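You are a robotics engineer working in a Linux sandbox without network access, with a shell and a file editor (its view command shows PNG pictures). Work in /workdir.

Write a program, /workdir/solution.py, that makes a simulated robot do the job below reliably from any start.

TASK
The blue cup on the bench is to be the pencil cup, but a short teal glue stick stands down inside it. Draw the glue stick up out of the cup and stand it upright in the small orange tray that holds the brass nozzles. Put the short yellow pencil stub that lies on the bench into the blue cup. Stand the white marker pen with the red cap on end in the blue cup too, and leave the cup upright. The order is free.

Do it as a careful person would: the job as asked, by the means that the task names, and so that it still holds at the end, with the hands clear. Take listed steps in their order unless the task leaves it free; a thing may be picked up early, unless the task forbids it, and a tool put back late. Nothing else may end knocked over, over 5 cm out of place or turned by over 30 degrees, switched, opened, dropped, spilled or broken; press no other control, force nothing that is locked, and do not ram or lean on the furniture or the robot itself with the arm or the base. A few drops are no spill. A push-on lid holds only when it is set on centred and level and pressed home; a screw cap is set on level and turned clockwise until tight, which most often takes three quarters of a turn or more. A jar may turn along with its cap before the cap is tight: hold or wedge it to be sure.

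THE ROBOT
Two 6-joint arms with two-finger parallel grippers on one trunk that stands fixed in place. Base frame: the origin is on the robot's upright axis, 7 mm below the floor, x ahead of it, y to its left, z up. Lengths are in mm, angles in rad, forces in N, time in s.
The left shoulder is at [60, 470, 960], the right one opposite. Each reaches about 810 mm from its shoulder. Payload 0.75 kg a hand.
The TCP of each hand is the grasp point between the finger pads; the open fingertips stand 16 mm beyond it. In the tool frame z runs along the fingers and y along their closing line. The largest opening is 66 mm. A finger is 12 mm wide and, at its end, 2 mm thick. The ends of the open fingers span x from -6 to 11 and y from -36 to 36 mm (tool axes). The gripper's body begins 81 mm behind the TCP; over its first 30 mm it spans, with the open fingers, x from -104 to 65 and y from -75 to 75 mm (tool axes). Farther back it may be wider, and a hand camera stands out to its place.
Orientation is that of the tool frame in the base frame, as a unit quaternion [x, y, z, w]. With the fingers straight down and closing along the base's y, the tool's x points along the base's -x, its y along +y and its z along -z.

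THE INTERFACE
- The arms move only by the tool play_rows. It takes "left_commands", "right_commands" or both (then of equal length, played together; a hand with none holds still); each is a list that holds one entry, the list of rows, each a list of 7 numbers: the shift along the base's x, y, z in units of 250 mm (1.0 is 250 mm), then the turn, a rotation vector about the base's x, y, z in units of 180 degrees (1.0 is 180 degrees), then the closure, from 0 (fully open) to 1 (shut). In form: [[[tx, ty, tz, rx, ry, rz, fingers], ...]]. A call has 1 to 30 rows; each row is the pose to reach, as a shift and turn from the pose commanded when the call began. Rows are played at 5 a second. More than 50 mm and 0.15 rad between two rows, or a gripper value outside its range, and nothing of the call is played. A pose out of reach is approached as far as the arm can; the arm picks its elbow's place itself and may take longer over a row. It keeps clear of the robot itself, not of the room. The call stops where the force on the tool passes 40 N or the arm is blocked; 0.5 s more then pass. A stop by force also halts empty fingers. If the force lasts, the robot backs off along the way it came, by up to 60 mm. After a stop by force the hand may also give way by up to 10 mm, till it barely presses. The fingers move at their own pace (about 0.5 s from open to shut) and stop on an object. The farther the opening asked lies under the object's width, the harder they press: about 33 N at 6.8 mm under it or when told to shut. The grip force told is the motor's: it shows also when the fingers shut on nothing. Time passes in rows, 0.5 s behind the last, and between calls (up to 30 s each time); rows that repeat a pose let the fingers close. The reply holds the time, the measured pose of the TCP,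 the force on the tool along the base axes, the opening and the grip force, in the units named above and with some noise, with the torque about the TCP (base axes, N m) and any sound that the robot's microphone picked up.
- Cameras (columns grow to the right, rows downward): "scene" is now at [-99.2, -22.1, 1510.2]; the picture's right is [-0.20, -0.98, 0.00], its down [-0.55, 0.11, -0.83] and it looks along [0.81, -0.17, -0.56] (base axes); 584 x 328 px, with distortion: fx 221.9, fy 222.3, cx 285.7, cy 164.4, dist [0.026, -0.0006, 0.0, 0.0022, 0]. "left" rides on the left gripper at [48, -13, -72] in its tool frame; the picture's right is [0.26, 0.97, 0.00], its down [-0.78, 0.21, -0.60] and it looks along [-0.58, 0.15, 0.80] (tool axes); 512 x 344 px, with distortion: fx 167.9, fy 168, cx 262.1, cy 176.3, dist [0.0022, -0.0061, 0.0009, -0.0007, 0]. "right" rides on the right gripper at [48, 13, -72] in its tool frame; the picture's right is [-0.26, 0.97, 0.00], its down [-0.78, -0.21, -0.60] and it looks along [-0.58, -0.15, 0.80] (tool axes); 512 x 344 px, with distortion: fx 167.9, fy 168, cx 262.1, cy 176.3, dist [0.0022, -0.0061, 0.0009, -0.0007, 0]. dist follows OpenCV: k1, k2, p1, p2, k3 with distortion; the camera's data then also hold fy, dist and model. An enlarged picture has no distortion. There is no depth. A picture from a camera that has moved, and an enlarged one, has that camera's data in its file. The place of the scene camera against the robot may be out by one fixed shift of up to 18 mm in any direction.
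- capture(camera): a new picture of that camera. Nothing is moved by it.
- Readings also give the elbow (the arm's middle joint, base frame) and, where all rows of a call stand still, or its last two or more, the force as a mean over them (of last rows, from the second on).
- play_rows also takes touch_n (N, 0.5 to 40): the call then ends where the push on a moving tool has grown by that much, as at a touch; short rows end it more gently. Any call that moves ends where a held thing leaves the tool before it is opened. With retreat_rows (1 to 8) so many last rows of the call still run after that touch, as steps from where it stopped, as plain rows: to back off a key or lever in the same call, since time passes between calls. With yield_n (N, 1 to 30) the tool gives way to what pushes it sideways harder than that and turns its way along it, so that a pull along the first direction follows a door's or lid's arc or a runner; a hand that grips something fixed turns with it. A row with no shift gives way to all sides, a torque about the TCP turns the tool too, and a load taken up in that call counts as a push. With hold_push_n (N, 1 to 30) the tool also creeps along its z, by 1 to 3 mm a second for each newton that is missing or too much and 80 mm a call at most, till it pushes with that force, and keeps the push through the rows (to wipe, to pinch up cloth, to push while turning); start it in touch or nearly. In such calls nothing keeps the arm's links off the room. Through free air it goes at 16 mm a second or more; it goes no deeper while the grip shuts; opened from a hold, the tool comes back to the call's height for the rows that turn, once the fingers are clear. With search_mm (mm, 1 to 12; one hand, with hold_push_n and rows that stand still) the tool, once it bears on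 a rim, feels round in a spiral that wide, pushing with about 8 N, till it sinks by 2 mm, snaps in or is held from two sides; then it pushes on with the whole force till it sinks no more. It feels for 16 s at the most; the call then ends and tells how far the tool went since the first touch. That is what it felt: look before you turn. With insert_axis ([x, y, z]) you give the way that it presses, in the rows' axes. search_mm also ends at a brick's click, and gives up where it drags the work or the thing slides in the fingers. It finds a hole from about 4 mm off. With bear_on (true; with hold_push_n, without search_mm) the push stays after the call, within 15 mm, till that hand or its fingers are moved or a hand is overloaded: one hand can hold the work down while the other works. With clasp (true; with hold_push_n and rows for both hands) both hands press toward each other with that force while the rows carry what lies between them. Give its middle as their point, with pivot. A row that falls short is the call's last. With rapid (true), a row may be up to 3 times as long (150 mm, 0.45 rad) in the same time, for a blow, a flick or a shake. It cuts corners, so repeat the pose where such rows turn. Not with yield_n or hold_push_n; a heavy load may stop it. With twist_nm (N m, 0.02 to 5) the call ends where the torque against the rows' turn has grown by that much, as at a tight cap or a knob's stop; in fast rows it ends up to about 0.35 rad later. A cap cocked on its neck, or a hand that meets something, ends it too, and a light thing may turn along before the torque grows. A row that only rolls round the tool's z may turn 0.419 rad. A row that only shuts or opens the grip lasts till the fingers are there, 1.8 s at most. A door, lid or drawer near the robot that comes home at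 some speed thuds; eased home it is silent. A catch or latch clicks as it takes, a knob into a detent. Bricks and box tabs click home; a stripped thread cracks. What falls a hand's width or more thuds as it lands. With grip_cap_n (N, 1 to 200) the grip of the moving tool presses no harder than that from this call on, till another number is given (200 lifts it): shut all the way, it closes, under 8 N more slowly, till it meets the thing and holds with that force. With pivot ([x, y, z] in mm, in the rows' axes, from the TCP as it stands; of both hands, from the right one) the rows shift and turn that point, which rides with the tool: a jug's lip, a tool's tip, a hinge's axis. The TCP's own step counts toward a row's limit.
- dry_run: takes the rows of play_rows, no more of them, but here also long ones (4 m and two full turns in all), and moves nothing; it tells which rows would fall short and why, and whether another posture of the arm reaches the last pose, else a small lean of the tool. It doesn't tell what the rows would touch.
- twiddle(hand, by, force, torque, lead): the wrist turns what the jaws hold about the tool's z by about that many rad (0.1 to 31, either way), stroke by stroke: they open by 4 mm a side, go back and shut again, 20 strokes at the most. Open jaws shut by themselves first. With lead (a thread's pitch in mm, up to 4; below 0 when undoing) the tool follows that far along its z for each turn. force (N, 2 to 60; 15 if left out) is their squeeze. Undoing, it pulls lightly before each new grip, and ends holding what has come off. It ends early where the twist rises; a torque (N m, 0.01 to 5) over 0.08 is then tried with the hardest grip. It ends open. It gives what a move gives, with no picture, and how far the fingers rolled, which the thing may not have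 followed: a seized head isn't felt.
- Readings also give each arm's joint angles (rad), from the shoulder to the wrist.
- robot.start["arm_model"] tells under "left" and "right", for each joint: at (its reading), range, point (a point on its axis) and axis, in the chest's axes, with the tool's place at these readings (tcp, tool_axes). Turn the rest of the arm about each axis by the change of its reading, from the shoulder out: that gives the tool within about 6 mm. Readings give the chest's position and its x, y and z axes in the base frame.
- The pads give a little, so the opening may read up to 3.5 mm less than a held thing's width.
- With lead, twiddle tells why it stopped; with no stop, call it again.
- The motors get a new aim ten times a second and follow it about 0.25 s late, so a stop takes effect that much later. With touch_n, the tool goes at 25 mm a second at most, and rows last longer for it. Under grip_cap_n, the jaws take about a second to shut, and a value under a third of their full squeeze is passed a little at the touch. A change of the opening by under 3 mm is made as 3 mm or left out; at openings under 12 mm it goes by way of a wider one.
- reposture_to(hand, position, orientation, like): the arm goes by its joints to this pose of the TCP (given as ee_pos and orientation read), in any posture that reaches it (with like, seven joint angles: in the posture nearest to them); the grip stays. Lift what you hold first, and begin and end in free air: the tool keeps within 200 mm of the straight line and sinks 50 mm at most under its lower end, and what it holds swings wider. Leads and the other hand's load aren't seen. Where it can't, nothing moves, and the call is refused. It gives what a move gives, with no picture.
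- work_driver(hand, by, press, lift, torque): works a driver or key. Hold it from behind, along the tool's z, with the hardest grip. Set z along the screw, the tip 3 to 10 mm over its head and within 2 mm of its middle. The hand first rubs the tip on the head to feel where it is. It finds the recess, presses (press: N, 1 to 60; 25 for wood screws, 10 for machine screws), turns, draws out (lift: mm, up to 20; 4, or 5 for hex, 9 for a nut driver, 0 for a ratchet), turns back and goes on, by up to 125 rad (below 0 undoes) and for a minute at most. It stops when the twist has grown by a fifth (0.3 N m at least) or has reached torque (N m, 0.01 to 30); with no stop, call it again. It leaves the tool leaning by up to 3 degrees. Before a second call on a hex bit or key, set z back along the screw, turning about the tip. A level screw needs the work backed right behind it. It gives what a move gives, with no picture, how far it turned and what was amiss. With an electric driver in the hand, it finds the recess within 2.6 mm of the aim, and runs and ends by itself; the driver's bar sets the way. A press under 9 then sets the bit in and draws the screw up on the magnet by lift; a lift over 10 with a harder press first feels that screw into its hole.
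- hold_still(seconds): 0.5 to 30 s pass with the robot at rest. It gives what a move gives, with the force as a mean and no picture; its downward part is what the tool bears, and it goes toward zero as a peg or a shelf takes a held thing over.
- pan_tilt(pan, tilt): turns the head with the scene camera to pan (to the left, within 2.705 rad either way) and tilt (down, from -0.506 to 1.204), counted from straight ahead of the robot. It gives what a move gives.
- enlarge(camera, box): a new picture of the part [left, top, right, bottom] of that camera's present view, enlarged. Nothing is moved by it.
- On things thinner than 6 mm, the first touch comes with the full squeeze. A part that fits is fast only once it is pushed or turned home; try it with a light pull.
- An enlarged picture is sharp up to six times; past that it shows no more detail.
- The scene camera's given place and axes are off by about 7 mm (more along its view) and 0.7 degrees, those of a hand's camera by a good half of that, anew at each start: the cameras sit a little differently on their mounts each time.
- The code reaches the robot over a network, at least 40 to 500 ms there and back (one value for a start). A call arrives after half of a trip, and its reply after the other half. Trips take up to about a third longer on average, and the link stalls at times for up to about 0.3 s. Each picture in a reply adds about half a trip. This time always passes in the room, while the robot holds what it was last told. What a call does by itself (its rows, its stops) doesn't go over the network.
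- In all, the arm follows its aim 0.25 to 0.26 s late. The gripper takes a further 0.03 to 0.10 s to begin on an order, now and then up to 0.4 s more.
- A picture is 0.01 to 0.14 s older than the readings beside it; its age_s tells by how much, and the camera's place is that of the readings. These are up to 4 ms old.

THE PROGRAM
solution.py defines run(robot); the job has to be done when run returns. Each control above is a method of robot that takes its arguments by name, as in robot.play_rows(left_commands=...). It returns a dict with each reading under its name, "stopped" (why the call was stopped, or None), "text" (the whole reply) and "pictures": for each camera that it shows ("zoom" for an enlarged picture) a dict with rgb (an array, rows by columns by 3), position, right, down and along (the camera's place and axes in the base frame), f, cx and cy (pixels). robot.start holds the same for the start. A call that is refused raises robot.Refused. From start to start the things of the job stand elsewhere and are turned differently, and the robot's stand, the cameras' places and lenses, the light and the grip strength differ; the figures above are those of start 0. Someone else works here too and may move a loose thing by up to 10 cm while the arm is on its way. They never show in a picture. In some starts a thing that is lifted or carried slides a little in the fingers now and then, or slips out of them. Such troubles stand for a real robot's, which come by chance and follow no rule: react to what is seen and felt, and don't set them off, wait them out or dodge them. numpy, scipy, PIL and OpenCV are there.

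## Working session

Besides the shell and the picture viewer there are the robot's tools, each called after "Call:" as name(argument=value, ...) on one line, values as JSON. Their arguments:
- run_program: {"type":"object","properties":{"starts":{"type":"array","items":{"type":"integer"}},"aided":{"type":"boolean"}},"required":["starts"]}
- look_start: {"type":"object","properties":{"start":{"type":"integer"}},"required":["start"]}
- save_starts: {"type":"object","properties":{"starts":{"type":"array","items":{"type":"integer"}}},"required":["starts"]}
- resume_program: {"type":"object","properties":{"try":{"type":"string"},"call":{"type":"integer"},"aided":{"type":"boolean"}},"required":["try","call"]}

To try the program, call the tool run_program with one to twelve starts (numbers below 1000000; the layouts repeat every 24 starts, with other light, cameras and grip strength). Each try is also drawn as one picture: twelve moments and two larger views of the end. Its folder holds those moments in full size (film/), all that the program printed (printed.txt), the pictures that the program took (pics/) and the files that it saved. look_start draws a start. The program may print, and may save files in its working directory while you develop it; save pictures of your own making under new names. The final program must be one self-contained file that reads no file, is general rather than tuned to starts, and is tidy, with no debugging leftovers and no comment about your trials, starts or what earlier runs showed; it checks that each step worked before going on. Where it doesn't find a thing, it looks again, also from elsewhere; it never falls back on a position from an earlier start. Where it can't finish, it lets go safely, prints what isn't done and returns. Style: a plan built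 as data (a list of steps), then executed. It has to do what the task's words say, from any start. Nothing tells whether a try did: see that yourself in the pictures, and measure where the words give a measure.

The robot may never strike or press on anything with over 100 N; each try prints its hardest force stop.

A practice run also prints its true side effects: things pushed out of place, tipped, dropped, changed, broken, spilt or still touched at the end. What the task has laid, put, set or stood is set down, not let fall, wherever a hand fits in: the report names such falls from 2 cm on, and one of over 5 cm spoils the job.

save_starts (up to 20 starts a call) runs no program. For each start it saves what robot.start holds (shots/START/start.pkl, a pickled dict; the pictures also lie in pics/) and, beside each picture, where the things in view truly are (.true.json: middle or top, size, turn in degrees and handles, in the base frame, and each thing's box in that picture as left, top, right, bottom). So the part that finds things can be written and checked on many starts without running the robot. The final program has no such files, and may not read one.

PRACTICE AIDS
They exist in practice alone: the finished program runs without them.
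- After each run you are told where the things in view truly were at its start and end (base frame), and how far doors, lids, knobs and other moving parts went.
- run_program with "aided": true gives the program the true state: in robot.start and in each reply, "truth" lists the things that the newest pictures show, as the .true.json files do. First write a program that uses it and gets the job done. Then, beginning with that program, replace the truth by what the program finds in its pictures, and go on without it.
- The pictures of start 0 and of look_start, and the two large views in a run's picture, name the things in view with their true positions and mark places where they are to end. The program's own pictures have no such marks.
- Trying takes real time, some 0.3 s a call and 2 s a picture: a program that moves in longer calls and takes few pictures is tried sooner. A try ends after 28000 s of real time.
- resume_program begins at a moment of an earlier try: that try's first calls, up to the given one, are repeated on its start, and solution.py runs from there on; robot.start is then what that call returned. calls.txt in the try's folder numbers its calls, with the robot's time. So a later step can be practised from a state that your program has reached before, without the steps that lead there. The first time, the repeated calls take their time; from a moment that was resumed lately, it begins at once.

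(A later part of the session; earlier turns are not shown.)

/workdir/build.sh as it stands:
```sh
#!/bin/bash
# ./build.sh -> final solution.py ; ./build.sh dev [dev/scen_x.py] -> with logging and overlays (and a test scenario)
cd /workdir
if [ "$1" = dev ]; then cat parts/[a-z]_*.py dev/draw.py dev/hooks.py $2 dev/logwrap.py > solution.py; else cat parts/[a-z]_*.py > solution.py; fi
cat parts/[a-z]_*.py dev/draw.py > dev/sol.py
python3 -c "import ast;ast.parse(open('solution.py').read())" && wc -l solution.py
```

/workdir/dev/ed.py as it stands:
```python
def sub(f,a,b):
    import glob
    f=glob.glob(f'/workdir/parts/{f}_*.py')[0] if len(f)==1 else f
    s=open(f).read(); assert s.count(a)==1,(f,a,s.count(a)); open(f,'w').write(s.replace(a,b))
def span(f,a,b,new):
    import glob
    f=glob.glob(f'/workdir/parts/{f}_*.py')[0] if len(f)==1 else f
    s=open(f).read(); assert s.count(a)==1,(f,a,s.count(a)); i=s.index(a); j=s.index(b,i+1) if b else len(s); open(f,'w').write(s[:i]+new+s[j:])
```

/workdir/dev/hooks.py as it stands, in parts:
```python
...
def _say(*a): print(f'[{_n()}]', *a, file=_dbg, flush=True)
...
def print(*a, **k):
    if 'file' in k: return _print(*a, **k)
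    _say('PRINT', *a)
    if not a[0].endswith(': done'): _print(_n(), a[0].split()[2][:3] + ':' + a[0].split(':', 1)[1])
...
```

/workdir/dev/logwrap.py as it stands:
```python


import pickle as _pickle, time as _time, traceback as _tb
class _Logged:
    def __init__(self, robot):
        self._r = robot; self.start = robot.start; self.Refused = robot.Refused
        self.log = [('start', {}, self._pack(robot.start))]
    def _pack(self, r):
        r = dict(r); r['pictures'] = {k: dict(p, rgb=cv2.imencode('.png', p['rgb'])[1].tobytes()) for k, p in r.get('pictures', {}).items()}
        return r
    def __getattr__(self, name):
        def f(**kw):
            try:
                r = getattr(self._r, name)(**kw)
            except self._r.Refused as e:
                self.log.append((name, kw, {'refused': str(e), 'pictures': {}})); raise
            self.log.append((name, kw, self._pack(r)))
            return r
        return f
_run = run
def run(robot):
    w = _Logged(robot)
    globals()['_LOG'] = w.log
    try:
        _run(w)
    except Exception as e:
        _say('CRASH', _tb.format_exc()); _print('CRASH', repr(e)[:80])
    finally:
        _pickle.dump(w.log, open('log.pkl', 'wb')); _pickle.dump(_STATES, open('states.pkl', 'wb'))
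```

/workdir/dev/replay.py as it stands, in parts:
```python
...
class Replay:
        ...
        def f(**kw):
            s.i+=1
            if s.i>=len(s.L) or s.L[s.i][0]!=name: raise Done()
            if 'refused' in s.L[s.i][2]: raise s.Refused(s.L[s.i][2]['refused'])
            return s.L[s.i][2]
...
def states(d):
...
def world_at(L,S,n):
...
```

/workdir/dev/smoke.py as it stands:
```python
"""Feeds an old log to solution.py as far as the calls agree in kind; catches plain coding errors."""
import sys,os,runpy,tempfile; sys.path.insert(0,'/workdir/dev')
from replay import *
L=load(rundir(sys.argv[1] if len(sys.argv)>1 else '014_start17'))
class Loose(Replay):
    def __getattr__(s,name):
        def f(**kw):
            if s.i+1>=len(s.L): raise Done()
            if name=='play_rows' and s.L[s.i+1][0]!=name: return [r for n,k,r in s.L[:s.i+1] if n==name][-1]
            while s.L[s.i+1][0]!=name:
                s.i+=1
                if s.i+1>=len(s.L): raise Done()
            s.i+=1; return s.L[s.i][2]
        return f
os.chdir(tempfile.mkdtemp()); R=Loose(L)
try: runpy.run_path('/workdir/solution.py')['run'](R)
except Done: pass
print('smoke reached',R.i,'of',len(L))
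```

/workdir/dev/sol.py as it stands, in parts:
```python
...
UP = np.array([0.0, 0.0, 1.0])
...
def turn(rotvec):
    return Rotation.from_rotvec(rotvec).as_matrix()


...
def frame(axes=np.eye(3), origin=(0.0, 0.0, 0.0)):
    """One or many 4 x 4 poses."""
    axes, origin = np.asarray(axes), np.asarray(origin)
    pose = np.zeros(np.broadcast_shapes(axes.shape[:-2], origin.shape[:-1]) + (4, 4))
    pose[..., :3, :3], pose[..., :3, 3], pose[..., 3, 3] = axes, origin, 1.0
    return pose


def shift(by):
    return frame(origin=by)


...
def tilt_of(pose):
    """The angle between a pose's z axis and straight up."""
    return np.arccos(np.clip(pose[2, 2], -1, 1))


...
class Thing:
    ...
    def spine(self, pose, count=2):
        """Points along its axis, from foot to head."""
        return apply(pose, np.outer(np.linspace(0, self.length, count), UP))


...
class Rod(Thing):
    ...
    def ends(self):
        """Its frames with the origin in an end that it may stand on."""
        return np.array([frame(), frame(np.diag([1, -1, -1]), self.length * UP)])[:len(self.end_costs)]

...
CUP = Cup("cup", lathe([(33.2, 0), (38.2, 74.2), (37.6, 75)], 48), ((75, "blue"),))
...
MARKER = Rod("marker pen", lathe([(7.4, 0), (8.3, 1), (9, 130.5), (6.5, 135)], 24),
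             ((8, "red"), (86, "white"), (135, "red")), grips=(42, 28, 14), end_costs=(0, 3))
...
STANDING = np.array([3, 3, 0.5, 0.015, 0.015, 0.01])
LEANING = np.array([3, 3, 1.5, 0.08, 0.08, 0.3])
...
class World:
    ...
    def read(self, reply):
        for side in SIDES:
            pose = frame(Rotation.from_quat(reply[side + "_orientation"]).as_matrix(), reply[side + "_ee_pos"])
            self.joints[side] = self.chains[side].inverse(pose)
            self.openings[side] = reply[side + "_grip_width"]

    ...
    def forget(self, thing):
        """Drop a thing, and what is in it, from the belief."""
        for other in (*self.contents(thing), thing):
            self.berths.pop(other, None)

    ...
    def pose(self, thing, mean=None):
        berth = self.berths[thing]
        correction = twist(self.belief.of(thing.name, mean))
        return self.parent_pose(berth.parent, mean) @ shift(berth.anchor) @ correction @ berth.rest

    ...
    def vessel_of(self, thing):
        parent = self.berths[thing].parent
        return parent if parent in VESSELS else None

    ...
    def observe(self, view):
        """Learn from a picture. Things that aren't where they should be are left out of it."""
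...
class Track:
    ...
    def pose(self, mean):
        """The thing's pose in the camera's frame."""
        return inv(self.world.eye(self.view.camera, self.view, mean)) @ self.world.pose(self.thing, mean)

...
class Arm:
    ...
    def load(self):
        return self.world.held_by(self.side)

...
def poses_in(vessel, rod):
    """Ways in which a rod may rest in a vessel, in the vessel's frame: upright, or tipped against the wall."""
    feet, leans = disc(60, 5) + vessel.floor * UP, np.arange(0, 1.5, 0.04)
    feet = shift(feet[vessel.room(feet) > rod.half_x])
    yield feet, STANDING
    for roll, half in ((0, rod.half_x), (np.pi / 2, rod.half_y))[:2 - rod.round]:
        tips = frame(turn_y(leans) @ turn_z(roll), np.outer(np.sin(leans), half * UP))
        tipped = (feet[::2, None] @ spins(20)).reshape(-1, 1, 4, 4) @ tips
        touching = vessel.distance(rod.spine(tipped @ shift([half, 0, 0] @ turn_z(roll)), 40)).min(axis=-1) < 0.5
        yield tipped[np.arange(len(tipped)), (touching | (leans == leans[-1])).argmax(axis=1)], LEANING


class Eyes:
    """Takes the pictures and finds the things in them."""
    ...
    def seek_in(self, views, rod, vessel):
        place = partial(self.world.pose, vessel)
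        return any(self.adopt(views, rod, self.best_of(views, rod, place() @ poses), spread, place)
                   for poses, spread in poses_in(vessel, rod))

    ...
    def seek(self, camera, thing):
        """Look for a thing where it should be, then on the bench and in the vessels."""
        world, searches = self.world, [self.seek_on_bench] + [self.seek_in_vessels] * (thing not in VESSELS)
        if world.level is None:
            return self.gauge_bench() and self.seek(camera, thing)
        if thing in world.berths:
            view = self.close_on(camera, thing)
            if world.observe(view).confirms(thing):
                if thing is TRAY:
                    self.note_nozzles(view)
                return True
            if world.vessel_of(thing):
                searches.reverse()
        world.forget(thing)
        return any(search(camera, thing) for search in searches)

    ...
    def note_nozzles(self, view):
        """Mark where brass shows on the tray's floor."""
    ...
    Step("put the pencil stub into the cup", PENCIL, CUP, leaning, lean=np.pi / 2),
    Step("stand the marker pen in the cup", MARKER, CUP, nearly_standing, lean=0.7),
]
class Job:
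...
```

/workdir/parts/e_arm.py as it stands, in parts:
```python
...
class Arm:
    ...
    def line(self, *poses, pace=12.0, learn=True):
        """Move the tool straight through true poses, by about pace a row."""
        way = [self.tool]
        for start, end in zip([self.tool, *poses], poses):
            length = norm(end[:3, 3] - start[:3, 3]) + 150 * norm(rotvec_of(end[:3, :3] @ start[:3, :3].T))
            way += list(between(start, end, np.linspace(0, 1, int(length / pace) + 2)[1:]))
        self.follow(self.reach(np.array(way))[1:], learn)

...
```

View /tmp/a.png

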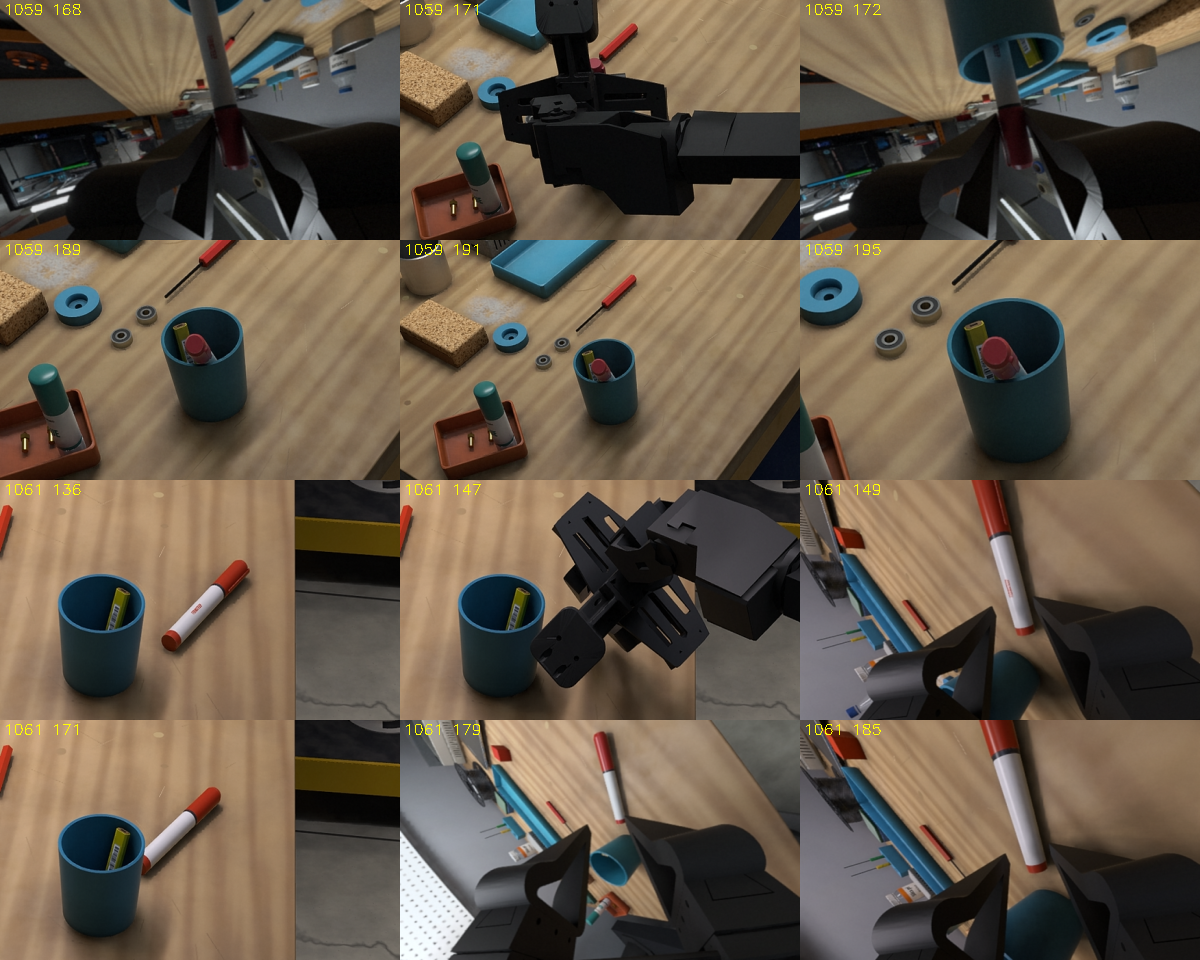

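```bash
cd /workdir && python3 - <<'E'
import sys; sys.path.insert(0,'dev')
from ed import *
sub('h','MARKER, CUP, nearly_standing, lean=0.7)','MARKER, CUP, nearly_standing, lean=0.35)')
E
cat > dev/scen_lean.py <<'E'

_let_go = Job.let_go
def _tilted(self, arm, *a, **k):
    if arm.load is MARKER and not hasattr(self, '_once'):
        self._once = True
        foot = min(MARKER.spine(self.world.pose(MARKER)), key=lambda p: p[2])
        to_middle = self.world.pose(CUP)[:3, 3] - foot
        angle = np.arctan2(to_middle[1], to_middle[0]) + np.random.default_rng().uniform(-2, 2)
        axis = np.array([-np.sin(angle), np.cos(angle), 0])
        arm.line(shift(foot + UP) @ frame(turn(0.17 * axis)) @ shift(-foot) @ arm.tool, pace=4)
        _say('TILTED', np.degrees(angle))
    _let_go(self, arm, *a, **k)
Job.let_go = _tilted
E
./build.sh && python3 dev/smoke.py 024_start114 | tail -2 && ./build.sh dev dev/scen_lean.py
```

```text
1693 solution.py
stand the marker pen in the cup: done
smoke reached 160 of 161
1793 solution.py
```

Call:
run_program(starts=[291,294,298,303,304,307,309,311], aided=true)

```text
start 291: the program ran to its end; ended at 310 s after 218 calls; force stops 0; side effects: none; picture: runs/036_start291/film.png
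truly, at the start (base frame, mm): glue stick middle [505.0, -32.0, 913.0], turned -137.0 degrees; screw tray top [480.0, 138.0, 858.0], turned 98.0 degrees; carpenter pencil middle [321.0, 11.0, 859.0], turned 19.0 degrees; printed cup middle [505.0, -32.0, 893.0], turned -137.0 degrees; marker pen middle [612.0, -243.0, 864.0], turned -166.0 degrees; screw tray middle [480.0, 138.0, 868.0], turned 98.0 degrees; brass nozzle middle [490.0, 126.0, 863.0], turned 88.0 degrees; brass nozzle middle [486.0, 151.0, 863.0], turned 88.0 degrees; ball bearing middle [606.0, 50.0, 859.0], turned -137.0 degrees; ball bearing middle [634.0, 21.0, 859.0], turned -137.0 degrees
truly, at the end (base frame, mm): glue stick middle [470.0, 107.0, 908.0], turned -149.0 degrees; screw tray top [480.0, 138.0, 858.0], turned 98.0 degrees; carpenter pencil middle [521.0, -18.0, 895.0], turned 135.0 degrees; printed cup middle [508.0, -32.0, 893.0], turned -135.0 degrees; marker pen middle [502.0, -37.0, 932.0], turned -12.0 degrees
truly, parts that move: press ram slides from 0 (shut) to 62 (open) mm: -0 at the start, -0 to -0 on the way, -0 at the end; press lever turns from 0 (shut) to 110 (open) degrees: -0 at the start, -0 to -0 on the way, -0 at the end
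170 mar: the marker pen needs another grasp

start 294: the program ran to its end; ended at 203 s after 161 calls; force stops 0; side effects: none; picture: runs/036_start294/film.png
truly, at the start (base frame, mm): glue stick middle [547.0, 23.0, 927.0], turned -129.0 degrees; screw tray top [538.0, 267.0, 872.0], turned 63.0 degrees; carpenter pencil middle [433.0, 115.0, 873.0], turned -136.0 degrees; printed cup middle [547.0, 23.0, 907.0], turned -129.0 degrees; marker pen middle [567.0, -138.0, 878.0], turned 117.0 degrees; screw tray middle [538.0, 267.0, 882.0], turned 63.0 degrees; ball bearing middle [638.0, 117.0, 873.0], turned -129.0 degrees
truly, at the end (base frame, mm): glue stick middle [524.0, 273.0, 922.0], turned -142.0 degrees; screw tray top [539.0, 267.0, 872.0], turned 63.0 degrees; carpenter pencil middle [560.0, 11.0, 908.0], turned 51.0 degrees; printed cup middle [548.0, 23.0, 907.0], turned -129.0 degrees; marker pen middle [564.0, 26.0, 936.0], turned -161.0 degrees; screw tray middle [539.0, 267.0, 882.0], turned 63.0 degrees; brass nozzle middle [539.0, 252.0, 877.0], turned 53.0 degrees; press ram middle [708.0, 408.0, 1032.0], slid to -0.0 (shut 0.0, open 62.0)
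truly, parts that move: press ram slides from 0 (shut) to 62 (open) mm: -0 at the start, -0 to -0 on the way, -0 at the end; press lever turns from 0 (shut) to 110 (open) degrees: -0 at the start, -0 to -0 on the way, -0 at the end

start 298: the program ran to its end; ended at 317 s after 234 calls; force stops 0; side effects: none; picture: runs/036_start298/film.png
truly, at the start (base frame, mm): glue stick middle [519.0, -11.0, 917.0], turned -136.0 degrees; screw tray top [579.0, 253.0, 862.0], turned 65.0 degrees; carpenter pencil middle [445.0, 42.0, 863.0], turned -143.0 degrees; printed cup middle [519.0, -11.0, 897.0], turned -136.0 degrees; marker pen middle [620.0, -133.0, 869.0], turned 42.0 degrees; screw tray middle [579.0, 253.0, 872.0], turned 65.0 degrees; ball bearing middle [620.0, 72.0, 863.0], turned -136.0 degrees
truly, at the end (base frame, mm): glue stick middle [564.0, 258.0, 912.0], turned -132.0 degrees; screw tray top [579.0, 253.0, 862.0], turned 65.0 degrees; printed cup middle [521.0, -12.0, 897.0], turned -137.0 degrees; marker pen middle [538.0, -20.0, 927.0], turned 131.0 degrees; screw tray middle [579.0, 253.0, 872.0], turned 65.0 degrees
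truly, parts that move: press ram slides from 0 (shut) to 62 (open) mm: -0 at the start, -0 to -0 on the way, -0 at the end; press lever turns from 0 (shut) to 110 (open) degrees: -0 at the start, -0 to -0 on the way, -0 at the end
77 pen: the pencil stub is not where it was
232 mar: the marker pen is nowhere to be seen
234 mar: NOT done, the marker pen is nowhere to be seen

start 303: the program ran to its end; ended at 310 s after 201 calls; force stops 0; side effects: none; picture: runs/036_start303/film.png
truly, at the start (base frame, mm): glue stick middle [526.0, -39.0, 924.0], turned -137.0 degrees; screw tray top [452.0, 63.0, 870.0], turned 40.0 degrees; carpenter pencil middle [389.0, 5.0, 870.0], turned 67.0 degrees; printed cup middle [526.0, -39.0, 904.0], turned -137.0 degrees; marker pen middle [578.0, -291.0, 876.0], turned 98.0 degrees; brass nozzle middle [447.0, 50.0, 875.0], turned 30.0 degrees; screw tray middle [452.0, 63.0, 879.0], turned 40.0 degrees; ball bearing middle [627.0, 43.0, 870.0], turned -137.0 degrees
truly, at the end (base frame, mm): glue stick middle [441.0, 78.0, 919.0], turned -163.0 degrees; screw tray top [452.0, 63.0, 870.0], turned 40.0 degrees; carpenter pencil middle [539.0, -25.0, 906.0], turned -46.0 degrees; printed cup middle [525.0, -40.0, 904.0], turned -137.0 degrees; marker pen middle [514.0, -48.0, 943.0], turned 3.0 degrees
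truly, parts that move: press ram slides from 0 (shut) to 62 (open) mm: -0 at the start, -0 to -0 on the way, -0 at the end

start 304: the program ran to its end; ended at 255 s after 175 calls; force stops 0; side effects: none; picture: runs/036_start304/film.png
truly, at the start (base frame, mm): glue stick middle [511.0, -27.0, 926.0], turned -139.0 degrees; screw tray top [591.0, 225.0, 872.0], turned 38.0 degrees; carpenter pencil middle [350.0, 92.0, 872.0], turned -57.0 degrees; printed cup middle [511.0, -27.0, 906.0], turned -139.0 degrees; marker pen middle [622.0, -249.0, 878.0], turned -24.0 degrees; screw tray middle [591.0, 225.0, 881.0], turned 38.0 degrees; ball bearing middle [616.0, 50.0, 872.0], turned -139.0 degrees
truly, at the end (base frame, mm): glue stick middle [562.0, 223.0, 921.0], turned -70.0 degrees; screw tray top [591.0, 224.0, 872.0], turned 38.0 degrees; carpenter pencil middle [528.0, -9.0, 908.0], turned 143.0 degrees; printed cup middle [516.0, -26.0, 906.0], turned -138.0 degrees; marker pen middle [532.0, -19.0, 934.0], turned -166.0 degrees
truly, parts that move: press ram slides from 0 (shut) to 62 (open) mm: -0 at the start, -0 to -0 on the way, -0 at the end; press lever turns from 0 (shut) to 110 (open) degrees: -0 at the start, -0 to -0 on the way, -0 at the end
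76 pen: the pencil stub is not where it was

start 307: the program ran to its end; ended at 375 s after 241 calls; force stops 0; side effects: none; picture: runs/036_start307/film.png
truly, at the start (base frame, mm): glue stick middle [526.0, -22.0, 916.0], turned -139.0 degrees; screw tray top [558.0, 219.0, 862.0], turned 63.0 degrees; carpenter pencil middle [433.0, 130.0, 862.0], turned 127.0 degrees; printed cup middle [526.0, -22.0, 896.0], turned -139.0 degrees; marker pen middle [536.0, -159.0, 868.0], turned 38.0 degrees; screw tray middle [558.0, 219.0, 871.0], turned 63.0 degrees
truly, at the end (base frame, mm): glue stick middle [541.0, 229.0, 911.0], turned -177.0 degrees; screw tray top [558.0, 219.0, 862.0], turned 63.0 degrees; carpenter pencil middle [543.0, -10.0, 898.0], turned -49.0 degrees; printed cup middle [529.0, -22.0, 896.0], turned -139.0 degrees; marker pen middle [516.0, -10.0, 924.0], turned -51.0 degrees
truly, parts that move: press ram slides from 0 (shut) to 62 (open) mm: -0 at the start, -0 to -0 on the way, -0 at the end; press lever turns from 0 (shut) to 110 (open) degrees: -0 at the start, -0 to -0 on the way, -0 at the end
174 mar: the marker pen is not where it was
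184 mar: the marker pen is not where it was
194 mar: the marker pen is not where it was
204 mar: the marker pen is not where it was
214 mar: the marker pen is not where it was
224 mar: the marker pen is not where it was
234 mar: the marker pen is not where it was
241 mar: NOT done, the marker pen is not where it was

start 309: the program ran to its end; ended at 331 s after 205 calls; force stops 0; side effects: none; picture: runs/036_start309/film.png
truly, at the start (base frame, mm): glue stick middle [506.0, -25.0, 918.0], turned -132.0 degrees; screw tray top [540.0, 243.0, 864.0], turned -160.0 degrees; carpenter pencil middle [443.0, 26.0, 864.0], turned -60.0 degrees; printed cup middle [506.0, -25.0, 898.0], turned -132.0 degrees; marker pen middle [617.0, -131.0, 870.0], turned 36.0 degrees; screw tray middle [540.0, 243.0, 873.0], turned -160.0 degrees; ball bearing middle [601.0, 64.0, 864.0], turned -132.0 degrees
truly, at the end (base frame, mm): glue stick middle [572.0, 236.0, 913.0], turned -135.0 degrees; screw tray top [540.0, 243.0, 864.0], turned -160.0 degrees; printed cup middle [506.0, -24.0, 898.0], turned -133.0 degrees; marker pen middle [501.0, -7.0, 927.0], turned -89.0 degrees; brass nozzle middle [526.0, 246.0, 869.0], turned -170.0 degrees; brass nozzle middle [550.0, 254.0, 869.0], turned -170.0 degrees; screw tray middle [540.0, 243.0, 873.0], turned -160.0 degrees; press ram middle [686.0, 351.0, 1023.0], slid to -0.0 (shut 0.0, open 62.0)
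truly, parts that move: press ram slides from 0 (shut) to 62 (open) mm: -0 at the start, -0 to -0 on the way, -0 at the end; press lever turns from 0 (shut) to 110 (open) degrees: -0 at the start, -0 to -0 on the way, -0 at the end
203 mar: the marker pen is nowhere to be seen
205 mar: NOT done, the marker pen is nowhere to be seen

start 311: the program ran to its end; ended at 335 s after 202 calls; force stops 0; side effects: none; picture: runs/036_start311/film.png
truly, at the start (base frame, mm): glue stick middle [518.0, 40.0, 917.0], turned -129.0 degrees; screw tray top [494.0, 220.0, 862.0], turned -151.0 degrees; carpenter pencil middle [434.0, -11.0, 862.0], turned -37.0 degrees; printed cup middle [518.0, 40.0, 897.0], turned -129.0 degrees; marker pen middle [496.0, -96.0, 868.0], turned 169.0 degrees; screw tray middle [494.0, 220.0, 872.0], turned -151.0 degrees; ball bearing middle [607.0, 135.0, 863.0], turned -129.0 degrees; ball bearing middle [639.0, 110.0, 863.0], turned -129.0 degrees; printed wheel middle [659.0, 184.0, 865.0], turned -129.0 degrees
truly, at the end (base frame, mm): glue stick middle [476.0, 190.0, 912.0], turned -155.0 degrees; screw tray top [494.0, 220.0, 862.0], turned -151.0 degrees; carpenter pencil middle [538.0, 50.0, 899.0], turned 118.0 degrees; printed cup middle [521.0, 41.0, 897.0], turned -129.0 degrees; marker pen middle [513.0, 39.0, 936.0], turned 148.0 degrees; brass nozzle middle [480.0, 220.0, 867.0], turned -161.0 degrees; brass nozzle middle [502.0, 232.0, 867.0], turned -161.0 degrees; screw tray middle [494.0, 220.0, 872.0], turned -151.0 degrees; press ram middle [675.0, 427.0, 1022.0], slid to -0.0 (shut 0.0, open 62.0); cleaning cloth middle [457.0, 411.0, 725.0], its own corners [[522.0, 502.0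, 646.0], [382.0, 324.0, 653.0], [396.0, 323.0, 654.0], [532.0, 504.0, 661.0]], 9% lying open
truly, parts that move: press ram slides from 0 (shut) to 62 (open) mm: -0 at the start, -0 to -0 on the way, -0 at the end; press lever turns from 0 (shut) to 110 (open) degrees: -0 at the start, -0 to -0 on the way, -0 at the end
```

```bash
cd /workdir && cp /tmp/final_v3.py solution.py; for d in runs/036_*; do echo $d; sed -n '/TILTED/,$p' $d/dbg.txt | grep -E "TILTED|GRASP|adopt|PRINT|STOP|CRASH|grip \w+ 0 " | sed 's/marker pen//; s/strain //' | cut -c1-90; done
```

```text
runs/036_start291
[153] TILTED 98.3319774695262
[162] adopt  False 0 mar 0.68/0.12 [505.9 -42.6 865.9] tilt 0
[162] adopt  True 2 mar 0.57/0.82 [530.  -57.3 872.4] tilt 39
[162] GRASP  right 0.0 40.0 slant 55
[170] adopt  False 0  [496.2 -42.7 866.6] tilt 0
[170] adopt  True 3 mar 0.40/0.96 [528.1 -58.6 871.2] tilt 38
[170] PRINT stand the  in the cup: the marker pen needs another grasp
[175] GRASP  right 0.1 40.0 slant 50
[191] grip right 0 -> 16.5
[218] PRINT stand the glue stick in the tray: done
[218] PRINT put the pencil stub into the cup: done
[218] PRINT stand the  in the cup: done
runs/036_start294
[149] TILTED 27.45603173736003
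[161] PRINT stand the glue stick in the tray: done
[161] PRINT put the pencil stub into the cup: done
[161] PRINT stand the  in the cup: done
runs/036_start298
[163] TILTED -54.23841306984724
[172] adopt  False 0 mar 0.68/0.12 [523.9 -20.3 868. ] tilt 0
[172] adopt  False 2 mar 0.62/0.16 [528.5  -5.1 872.1] tilt 28
[173] adopt  False 1 mar 0.88/0.38 [563.  244.9 861.6] tilt 0
[173] adopt  False 6 mar 0.85/0.22 [558.5 247.1 863.4] tilt 11
[185] adopt  False 1 mar 0.97/0.40 [524.  -15.1 868.1] tilt 0
[185] adopt  False 3 mar 0.82/0.57 [528.4   5.  873.2] tilt 34
[186] adopt  False 1 mar 0.55/0.52 [570.  236.  861.8] tilt 0
[186] adopt  False 12 mar 0.52/0.16 [568.  220.3 862.5] tilt 4
[194] adopt  False 0  [528.9 -14.9 868. ] tilt 0
[194] adopt  False 0  [549.  -19.3 873.3] tilt 37
[195] adopt  False 0 mar 1.00/0.32 [592.1 236.3 861.7] tilt 0
[195] adopt  False 0 mar 0.42/0.04 [578.4 254.  867.6] tilt 41
[204] adopt  False 0 mar 0.62/0.14 [539.4 -24.8 868. ] tilt 0
[204] adopt  False 3 mar 0.62/0.19 [528.9  -5.1 872.1] tilt 28
[205] adopt  False 1 mar 0.88/0.38 [563.  245.  861.6] tilt 0
[205] adopt  False 6 mar 0.85/0.27 [558.5 247.2 863.4] tilt 11
[215] adopt  False 0 mar 0.68/0.24 [538.5 -20.1 868. ] tilt 0
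[215] adopt  False 2 mar 0.67/0.47 [527.8   4.6 873.1] tilt 34
[216] adopt  False 1 mar 0.87/0.37 [559.8 251.7 861.6] tilt 0
[216] adopt  False 1 mar 0.83/0.34 [564.3 249.6 865.8] tilt 27
[223] adopt  False 0 mar 0.70/0.10 [531.  -20.5 868. ] tilt 0
[223] adopt  False 1 mar 0.63/0.55 [530.5  -0.5 872.5] tilt 30
[224] adopt  False 0 mar 0.63/0.37 [566.2 247.4 861.7] tilt 0
[224] adopt  False 0 mar 0.82/0.24 [555.1 247.3 865.3] tilt 23
[231] adopt  False 0 mar 0.62/0.19 [540.7 -30.1 868.1] tilt 0
[231] adopt  False 2 mar 0.63/0.53 [535.2 -10.3 871.3] tilt 21
[232] adopt  False 1 mar 0.88/0.30 [559.2 245.2 861.8] tilt 0
[232] adopt  False 9 mar 0.83/0.22 [554.7 247.4 863.6] tilt 11
[232] PRINT stand the  in the cup: the marker pen is nowhere to be seen
[234] PRINT stand the glue stick in the tray: done
[234] PRINT put the pencil stub into the cup: done
[234] PRINT stand the  in the cup: NOT done, the marker pen is nowhere to be seen
runs/036_start303
[151] TILTED -60.31811223445094
[160] adopt  False 0 mar 0.70/0.12 [535.5 -55.4 880.6] tilt 0
[160] adopt  True 2 mar 0.68/0.90 [512.  -24.5 884.7] tilt 36
[160] GRASP  right 0.1 40.0 slant 50
[174] grip right 0 -> 16.5
[201] PRINT stand the glue stick in the tray: done
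[201] PRINT put the pencil stub into the cup: done
[201] PRINT stand the  in the cup: done
runs/036_start304
[163] TILTED 9.973690503930545
[175] PRINT stand the glue stick in the tray: done
[175] PRINT put the pencil stub into the cup: done
[175] PRINT stand the  in the cup: done
runs/036_start307
[151] TILTED 81.17326410691996
[160] adopt  False 0 mar 0.58/0.06 [519.2  -6.8 871.4] tilt 0
[160] adopt  False 2 mar 0.62/0.65 [540.3 -36.  876.4] tilt 34
[161] adopt  False 1 mar 0.62/0.38 [540.7 221.2 865.2] tilt 0
[161] adopt  False 0 mar 0.87/0.15 [536.2 212.3 868.1] tilt 18
[169] adopt  False 2 mar 0.97/0.36 [530.  -31.2 871.3] tilt 0
[169] adopt  True 3 mar 0.50/0.80 [547.4 -42.5 880.3] tilt 41
[169] GRASP  right 0.3 40.0 slant 40
[174] adopt  False 0  [530.3 -11.6 871.2] tilt 0
[174] adopt  False 0  [551.2 -30.7 876.3] tilt 34
[174] PRINT stand the  in the cup: the marker pen is not where it was
[179] GRASP  right 0.3 40.0 slant 40
[184] adopt  False 0  [530.7  -2.8 871. ] tilt 0
[184] adopt  False 0  [556.6 -26.8 876.3] tilt 37
[184] PRINT stand the  in the cup: the marker pen is not where it was
[189] GRASP  right 0.3 40.0 slant 40
[194] adopt  False 0  [540.4  -7.2 870.9] tilt 0
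[194] adopt  False 0  [556.2 -26.6 876.2] tilt 37
[194] PRINT stand the  in the cup: the marker pen is not where it was
[199] GRASP  right 0.3 40.0 slant 40
[204] adopt  False 0  [530.2  -3.1 871. ] tilt 0
[204] adopt  False 0  [551.2 -32.4 876. ] tilt 34
[204] PRINT stand the  in the cup: the marker pen is not where it was
[209] GRASP  right 0.3 40.0 slant 40
[214] adopt  False 0  [539.9  -7.5 870.8] tilt 0
[214] adopt  False 0  [555.8 -26.9 876.1] tilt 36
[214] PRINT stand the  in the cup: the marker pen is not where it was
[219] GRASP  right 0.3 40.0 slant 40
[224] adopt  False 0  [535.5 -18.  871. ] tilt 0
[224] adopt  False 0  [551.1 -32.4 876.2] tilt 36
[224] PRINT stand the  in the cup: the marker pen is not where it was
[229] GRASP  right 0.3 40.0 slant 40
[234] adopt  False 0  [530.2 -13.1 870.8] tilt 0
[234] adopt  False 0  [551.  -32.4 875.8] tilt 34
[234] PRINT stand the  in the cup: the marker pen is not where it was
[241] PRINT stand the glue stick in the tray: done
[241] PRINT put the pencil stub into the cup: done
[241] PRINT stand the  in the cup: NOT done, the marker pen is not where it was
runs/036_start309
[147] TILTED 73.00908442973021
[156] adopt  False 0 mar 0.60/0.03 [488.6 -10.9 870.4] tilt 0
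[156] adopt  False 0 mar 0.68/0.54 [514.4 -40.2 875.5] tilt 34
[157] adopt  False 0 mar 1.00/0.30 [544.  222.7 864.2] tilt 0
[157] adopt  False 0 mar 0.47/0.32 [515.8 212.5 872.9] tilt 73
[166] adopt  False 1 mar 1.00/0.32 [499.1 -40.4 870.5] tilt 0
[166] adopt  False 5 mar 0.83/0.70 [499.1 -40.4 875.6] tilt 34
[167] adopt  False 1 mar 0.42/0.56 [559.8 223.1 864.1] tilt 0
[167] adopt  False 6 mar 0.42/0.44 [559.8 223.1 864.9] tilt 5
[176] adopt  False 1 mar 1.00/0.48 [527.5 226.9 864.8] tilt 0
[176] adopt  False 0 mar 0.52/0.10 [531.8 244.5 873.2] tilt 71
[182] adopt  False 0 mar 0.60/0.06 [489.2 -11.  870.9] tilt 0
[182] adopt  False 0 mar 0.68/0.54 [514.9 -40.4 876. ] tilt 34
[183] adopt  False 0 mar 1.00/0.35 [535.4 219.2 864.8] tilt 0
[183] adopt  False 1 mar 0.83/0.26 [510.2 215.4 865.6] tilt 4
[190] adopt  False 0 mar 0.70/0.10 [519.2 -10.1 870.9] tilt 0
[190] adopt  False 0 mar 0.65/0.56 [514.9 -40.2 876. ] tilt 34
[191] adopt  False 1 mar 1.00/0.30 [538.5 225.7 864.8] tilt 0
[191] adopt  False 49 mar 1.00/0.18 [515.6 260.  871.8] tilt 50
[196] adopt  False 0 mar 0.67/0.12 [498.9 -10.2 870.9] tilt 0
[196] adopt  False 0 mar 0.68/0.56 [514.5 -39.9 876. ] tilt 34
[197] adopt  False 0 mar 0.87/0.33 [554.2 226.4 864.7] tilt 0
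[197] adopt  False 0 mar 0.83/0.30 [516.2 228.7 869.6] tilt 32
[202] adopt  False 0 mar 0.63/0.11 [493.9 -15.3 870.9] tilt 0
[202] adopt  False 0 mar 0.67/0.55 [514.4 -39.9 876. ] tilt 34
[203] adopt  False 0 mar 1.00/0.33 [535.3 219.6 864.8] tilt 0
[203] adopt  False 1 mar 0.83/0.24 [510.  215.9 865.6] tilt 4
[203] PRINT stand the  in the cup: the marker pen is nowhere to be seen
[205] PRINT stand the glue stick in the tray: done
[205] PRINT put the pencil stub into the cup: done
[205] PRINT stand the  in the cup: NOT done, the marker pen is nowhere to be seen
runs/036_start311
[153] TILTED -66.02599904966517
[161] GRASP  right 0.4 40.0 slant 40
[175] grip right 0 -> 16.7
[202] PRINT stand the glue stick in the tray: done
[202] PRINT put the pencil stub into the cup: done
[202] PRINT stand the  in the cup: done
```

```bash
cd /workdir; cat dev/ov.py | head -20; ls runs/036_start294/ov | tail -4 | tr '\n' ' '; grep -E "^\[(15[5-9]|16[01])\] obs" runs/036_start294/dbg.txt; grep -E "^\[17[34]\] obs" runs/036_start307/dbg.txt; python3 dev/ov.py 036_start298 172 185 223 036_start309 156 166 036_start307 160 173 174 036_start294 161
```

```text
import sys,glob,cv2; sys.path.insert(0,'/workdir/dev')
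from util import sheet
fs=[]
for a in sys.argv[1:]:
    if 'start' in a: d=sorted(glob.glob(f'/workdir/runs/*{a}'))[-1]
    else: fs+=[f for f in sorted(glob.glob(d+'/ov/*.jpg')) if int(a.split('-')[0])<=int(f.split('/')[-1].split('_')[0])<=int(a.split('-')[-1])]
n=len(fs); sheet([cv2.resize(cv2.imread(f)[...,::-1],(1100,670),interpolation=cv2.INTER_AREA) for f in fs],1 if n==1 else 2 if n<=4 else 3,scale=1 if n==1 else .65 if n<=4 else .5); print(n)
158_scene.jpg 159_scene.jpg 160_scene.jpg 161_scene.jpg [156] obs scene strain 24 tra 0.20/1.00 cup 0.93/1.00 mar 0.70/0.55 pen 0.42/0.96 bench 871.1
[157] obs scene strain 5 tra 0.42/1.00 cup 0.93/1.00 mar 0.72/0.67 pen 0.42/0.96 bench 871.1
[158] obs scene strain 0 tra 0.90/1.00 glu 0.82/0.96 bench 871.1
[159] obs scene strain 0 tra 0.90/1.00 glu 0.82/0.96 bench 871.1
[160] obs scene strain 2 tra 0.20/1.00 cup 0.93/1.00 mar 0.72/0.81 pen 0.42/1.00 bench 871.0
[161] obs scene strain 1 tra 0.38/1.00 cup 0.93/1.00 mar 0.72/0.86 pen 0.40/1.00 bench 871.0
[173] obs scene strain 0  bench 862.2
[174] obs right strain 2 cup 0.62/0.95 mar 0.57/0.53 pen 0.25/0.87 bench 862.1
9
```

View /tmp/a.png

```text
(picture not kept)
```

```bash
cd /workdir && sed -n '/^class View/,$p' parts/c_vision.py
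```

```text
class View(Lens):
    """A picture without distortion. Its colours are judged against the bench's wood, which takes the light out."""

    def __init__(self, camera, picture):
        super().__init__(picture)
        self.camera = camera
        self.rgb = np.ascontiguousarray(picture["rgb"], np.uint8)
        if picture.get("dist") is not None:
            matrix = np.array([[self.focal[0], 0, self.centre[0]], [0, self.focal[1], self.centre[1]], [0, 0, 1]])
            self.rgb = cv2.undistort(self.rgb, matrix, np.array(picture["dist"], float))
        self.robot = self.vessel_edges = self.contrast = self.maps = None

    def develop(self, robot, things, bench):
        """Work out the colour maps, given masks of the robot, the known things and the bench round them."""
        image = cv2.GaussianBlur(self.rgb.astype(np.float32), (0, 0), 0.9)
        hue, saturation, value = cv2.split(cv2.cvtColor(image, cv2.COLOR_RGB2HSV))
        wooden = (hue > 15) & (hue < 65) & (saturation > 0.2) & (saturation < 0.7) & (value > 45) & (value < 250)
        wooden &= (robot | things) == 0
        wooden = next(mask for mask in (wooden & (bench > 0), wooden, value >= np.median(value)) if mask.sum() > 800)
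        wood = np.median(image[wooden & (value >= np.median(value[wooden]))], axis=0)
        relative = np.log((image + 5) / (wood + 5))
        light = relative[..., 1]
        warm, cool = relative[..., 0] - light, relative[..., 2] - light
        maps = dict(blue=(0.55 * ramp(warm, -0.05, -0.18) + 0.45 * ramp(warm, -0.25, -0.5)) * ramp(cool, -0.15, 0.0),
                    orange=ramp(warm, 0.12, 0.34) * ramp(cool, 0.4, 0.2),
                    yellow=(ramp(cool + 3 * warm, -0.12, -0.45) * ramp(cool - warm, 0.2, 0.05)
                            * (0.45 * ramp(light, -2.2, -1.6) + 0.55 * ramp(light, -1.1, -0.6))),
                    red=ramp(warm, 0.2, 0.5) * ramp(cool + 0.8 * warm, -0.05, 0.2),
                    white=(ramp(cool - np.minimum(warm, 0), 0.06, 0.2) * ramp(np.abs(warm + 0.1), 0.5, 0.3)
                           * ramp(light, -1.9, -1.3)),
                    green=ramp(warm + np.abs(cool), -0.05, -0.2) * ramp(cool, 0.45, 0.3) * ramp(light, 0.2, -0.05),
                    wood=(np.abs(warm) < 0.08) & (np.abs(cool) < 0.13) & (light > -0.8),
                    brass=-(warm + cool))
        maps["teal"] = maps["blue"] * ramp(cool + 0.3 * warm, 0.6, 0.15)
        self.robot = robot
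        self.maps = {name: likeness.astype(np.float32) for name, likeness in maps.items()}
        tint = (image - 0.8 * (image @ unit(wood))[..., None] * unit(wood)) * (200 / norm(wood))
        self.contrast = np.dstack([tint, 14 * relative[..., 0], 20 * cool])

    def open_at(self, pixels):
        return self.contains(pixels) & (sample(self.robot, pixels[:, None])[:, 0] == 0)

    def like(self, line, pixels):
        """How well an n x m grid of pixels has the colours of an outline's n points."""
        values = np.zeros(pixels.shape[:2], np.float32)
        for colour in np.unique(line.colours):
            rows = line.colours == colour
            values[rows] = sample(self.maps[colour], pixels[rows])
        return values

    def best_slide(self, thing, line, reach):
        """The slide within reach that best puts an outline round its colours, and its score up to 1."""
        depth = np.maximum(np.clip(0.45 * thing.half_x, 2, 4) * line.scales, 1.2)[:, None]
        steps = int(min(reach / np.median(depth) * 2, 14))
        slides = np.array(list(product(range(-steps, steps + 1), repeat=2))) * reach / max(steps, 1)
        sides = [(line.pixels + way * depth * line.normals)[:, None] + slides for way in (-1, 1)]
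        inner, outer = (self.like(line, side) for side in sides)
        step = norm(sample(self.contrast, sides[0]) - sample(self.contrast, sides[1]))
        scores = inner - outer + 0.6 * np.minimum(inner, outer) * ramp(step, 4, 16)
        if isinstance(thing, Rod):
            scores *= 1 - 0.5 * sample(self.vessel_edges, line.pixels[:, None] + slides)
        scores = scores.mean(axis=0)
        best = np.argmax(scores - 0.08 * (norm(slides) / max(reach, 1)) ** 2)
        return slides[best], scores[best]

    def edges(self, line, reach, leniency):
        """Where an outline's colours end along its normals: the pixels, and which of them were found.

        With leniency a strong edge counts whatever its colours; a glossy side mirrors the bench.
        """
        offsets = np.arange(-np.ceil(reach) - 3, np.ceil(reach) + 3.25, 0.5)
        grid = line.pixels[:, None] + offsets[:, None] * line.normals[:, None]
        contrast, like = sample(self.contrast, grid), self.like(line, grid)
        offsets = offsets[6:-6]
        step = norm(contrast[:, 8:-4] - contrast[:, 4:-8]) + 12 * (like[:, 4:-8] - like[:, 8:-4])
        inner = np.maximum(like[:, :-12], like[:, 3:-9])
        ending = np.maximum(ramp(inner - like[:, 12:], 0.08, 0.45), np.maximum(0.3 * inner, leniency))
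        score = (step * ending * np.exp(-0.5 * (offsets / reach) ** 2))[:, 1:-1]
        score *= (step[:, 1:-1] >= step[:, :-2]) & (step[:, 1:-1] > step[:, 2:])
        rows, peak = np.arange(len(line)), score.argmax(axis=1) + 1
        before, top, after = (step[rows, peak + k] for k in (-1, 0, 1))
        offset = offsets[peak] + np.clip(0.25 * (before - after) / np.minimum(before - 2 * top + after, -1e-6), -1, 1)
        return line.pixels + offset[:, None] * line.normals, score.max(axis=1) > 2.0
```

```bash
cd /workdir && python3 - <<'E'
import sys; sys.path.insert(0,'dev')
from ed import *
sub('f','''    yield feet, STANDING
''','''    unlike_ends = rod.ends()[:len(rod.bands), None]
    yield np.concatenate(feet @ unlike_ends), STANDING
''')
sub('f','''        yield tipped[np.arange(len(tipped)), (touching | (leans == leans[-1])).argmax(axis=1)], LEANING
''','''        resting = tipped[np.arange(len(tipped)), (touching | (leans == leans[-1])).argmax(axis=1)]
        yield np.concatenate(resting @ unlike_ends), LEANING
''')
E
./build.sh; cp /tmp/final_v3.py solution.py; cat > dev/leantest.py <<'E'
"""A fresh search for the marker in the cup, in the first picture of it after its first release."""
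import sys,re,time; sys.path.insert(0,'/workdir/dev')
from replay import *
from sol import *
out=[]
for d in sorted(glob.glob('/workdir/runs/%s_*'%sys.argv[1])):
    g=open(d+'/dbg.txt').read(); L=load(d); S=states(d)
    n=int(re.search(r'\[(\d+)\] grip \w+ 42.0',g)[1]); ns=[k for k in S if k>n][:2]
    w,v=world_at(L,S,ns[1]); f=w.observe(v); lean=lambda:np.degrees(min(tilt_of(w.pose(MARKER)@e) for e in MARKER.ends()))
    T={t['name']:t['centre'] for t in L[ns[1]][2]['truth'] if 'centre' in t}; dz=T['marker pen'][2]-T['printed cup'][2]
    s=f"{d[-3:]} dz{dz:.0f} m{f.matched.get(MARKER,-1):.2f} {lean():.0f}>"
    class R: start=L[0][2]
    w.forget(MARKER); t0=time.time(); ok=Eyes(R,w).seek_in([v],MARKER,CUP)
    out.append(s+(f'{lean():.0f}' if ok else 'X'))
print(*out,'t%.0f'%(time.time()-t0),sep=' | ')
E
(python3 dev/leantest.py '0[23]6' > /tmp/c1.txt 2>&1 & python3 dev/leantest.py '02[34]' > /tmp/c2.txt 2>&1; wait; tail -n4 /tmp/c1.txt /tmp/c2.txt)
```

```text
1695 solution.py
==> /tmp/c1.txt <==
131 dz39 m0.92 0>0 | 133 dz39 m0.92 0>0 | 137 dz39 m0.88 1>0 | 140 dz39 m0.89 0>0 | 143 dz39 m0.97 0>0 | 145 dz39 m0.92 0>0 | 147 dz39 m0.95 2>0 | 149 dz39 m0.92 1>0 | 157 dz39 m0.92 1>0 | 164 dz39 m0.97 1>0 | 173 dz39 m0.95 2>1 | 197 dz39 m0.90 0>0 | 291 dz29 m0.00 10>39 | 294 dz29 m0.67 11>34 | 298 dz30 m0.00 9>33 | 303 dz29 m0.00 10>36 | 304 dz28 m0.91 14>39 | 307 dz28 m0.00 9>39 | 309 dz29 m0.00 10>35 | 311 dz36 m0.95 21>18 | t2

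==> /tmp/c2.txt <==
102 dz39 m0.92 0>0 | 103 dz39 m0.82 0>0 | 104 dz39 m0.85 1>0 | 105 dz39 m1.00 0>1 | 106 dz39 m0.89 0>1 | 107 dz39 m0.85 0>0 | 108 dz39 m0.95 1>1 | 109 dz39 m0.92 0>0 | 110 dz39 m0.97 1>1 | 111 dz39 m0.92 1>0 | 112 dz39 m0.90 1>0 | 113 dz39 m0.97 1>1 | 114 dz39 m0.97 0>0 | 115 dz39 m0.90 1>0 | 116 dz39 m1.00 1>0 | 117 dz39 m0.88 1>0 | 118 dz39 m0.95 1>0 | 119 dz39 m1.00 0>0 | 120 dz39 m0.89 1>0 | 121 dz39 m0.85 0>0 | 122 dz39 m0.95 1>0 | 123 dz28 m0.00 1>29 | 124 dz39 m0.95 1>0 | 125 dz39 m0.97 0>0 | t0
```

```bash
cd /workdir && python3 - <<'E'
import sys; sys.path.insert(0,'dev')
from ed import *
sub('f','''                    self.note_nozzles(view)
                return True
''','''                    self.note_nozzles(view)
                elif thing is MARKER and world.vessel_of(thing):    # a fit can miss a lean along the line of sight
                    self.seek_in([view], thing, world.vessel_of(thing))
                return True
''')
E
./build.sh && python3 dev/smoke.py 024_start114 | tail -2 && ./build.sh dev dev/scen_lean.py
```

```text
1697 solution.py
stand the marker pen in the cup: done
smoke reached 160 of 161
1797 solution.py
```

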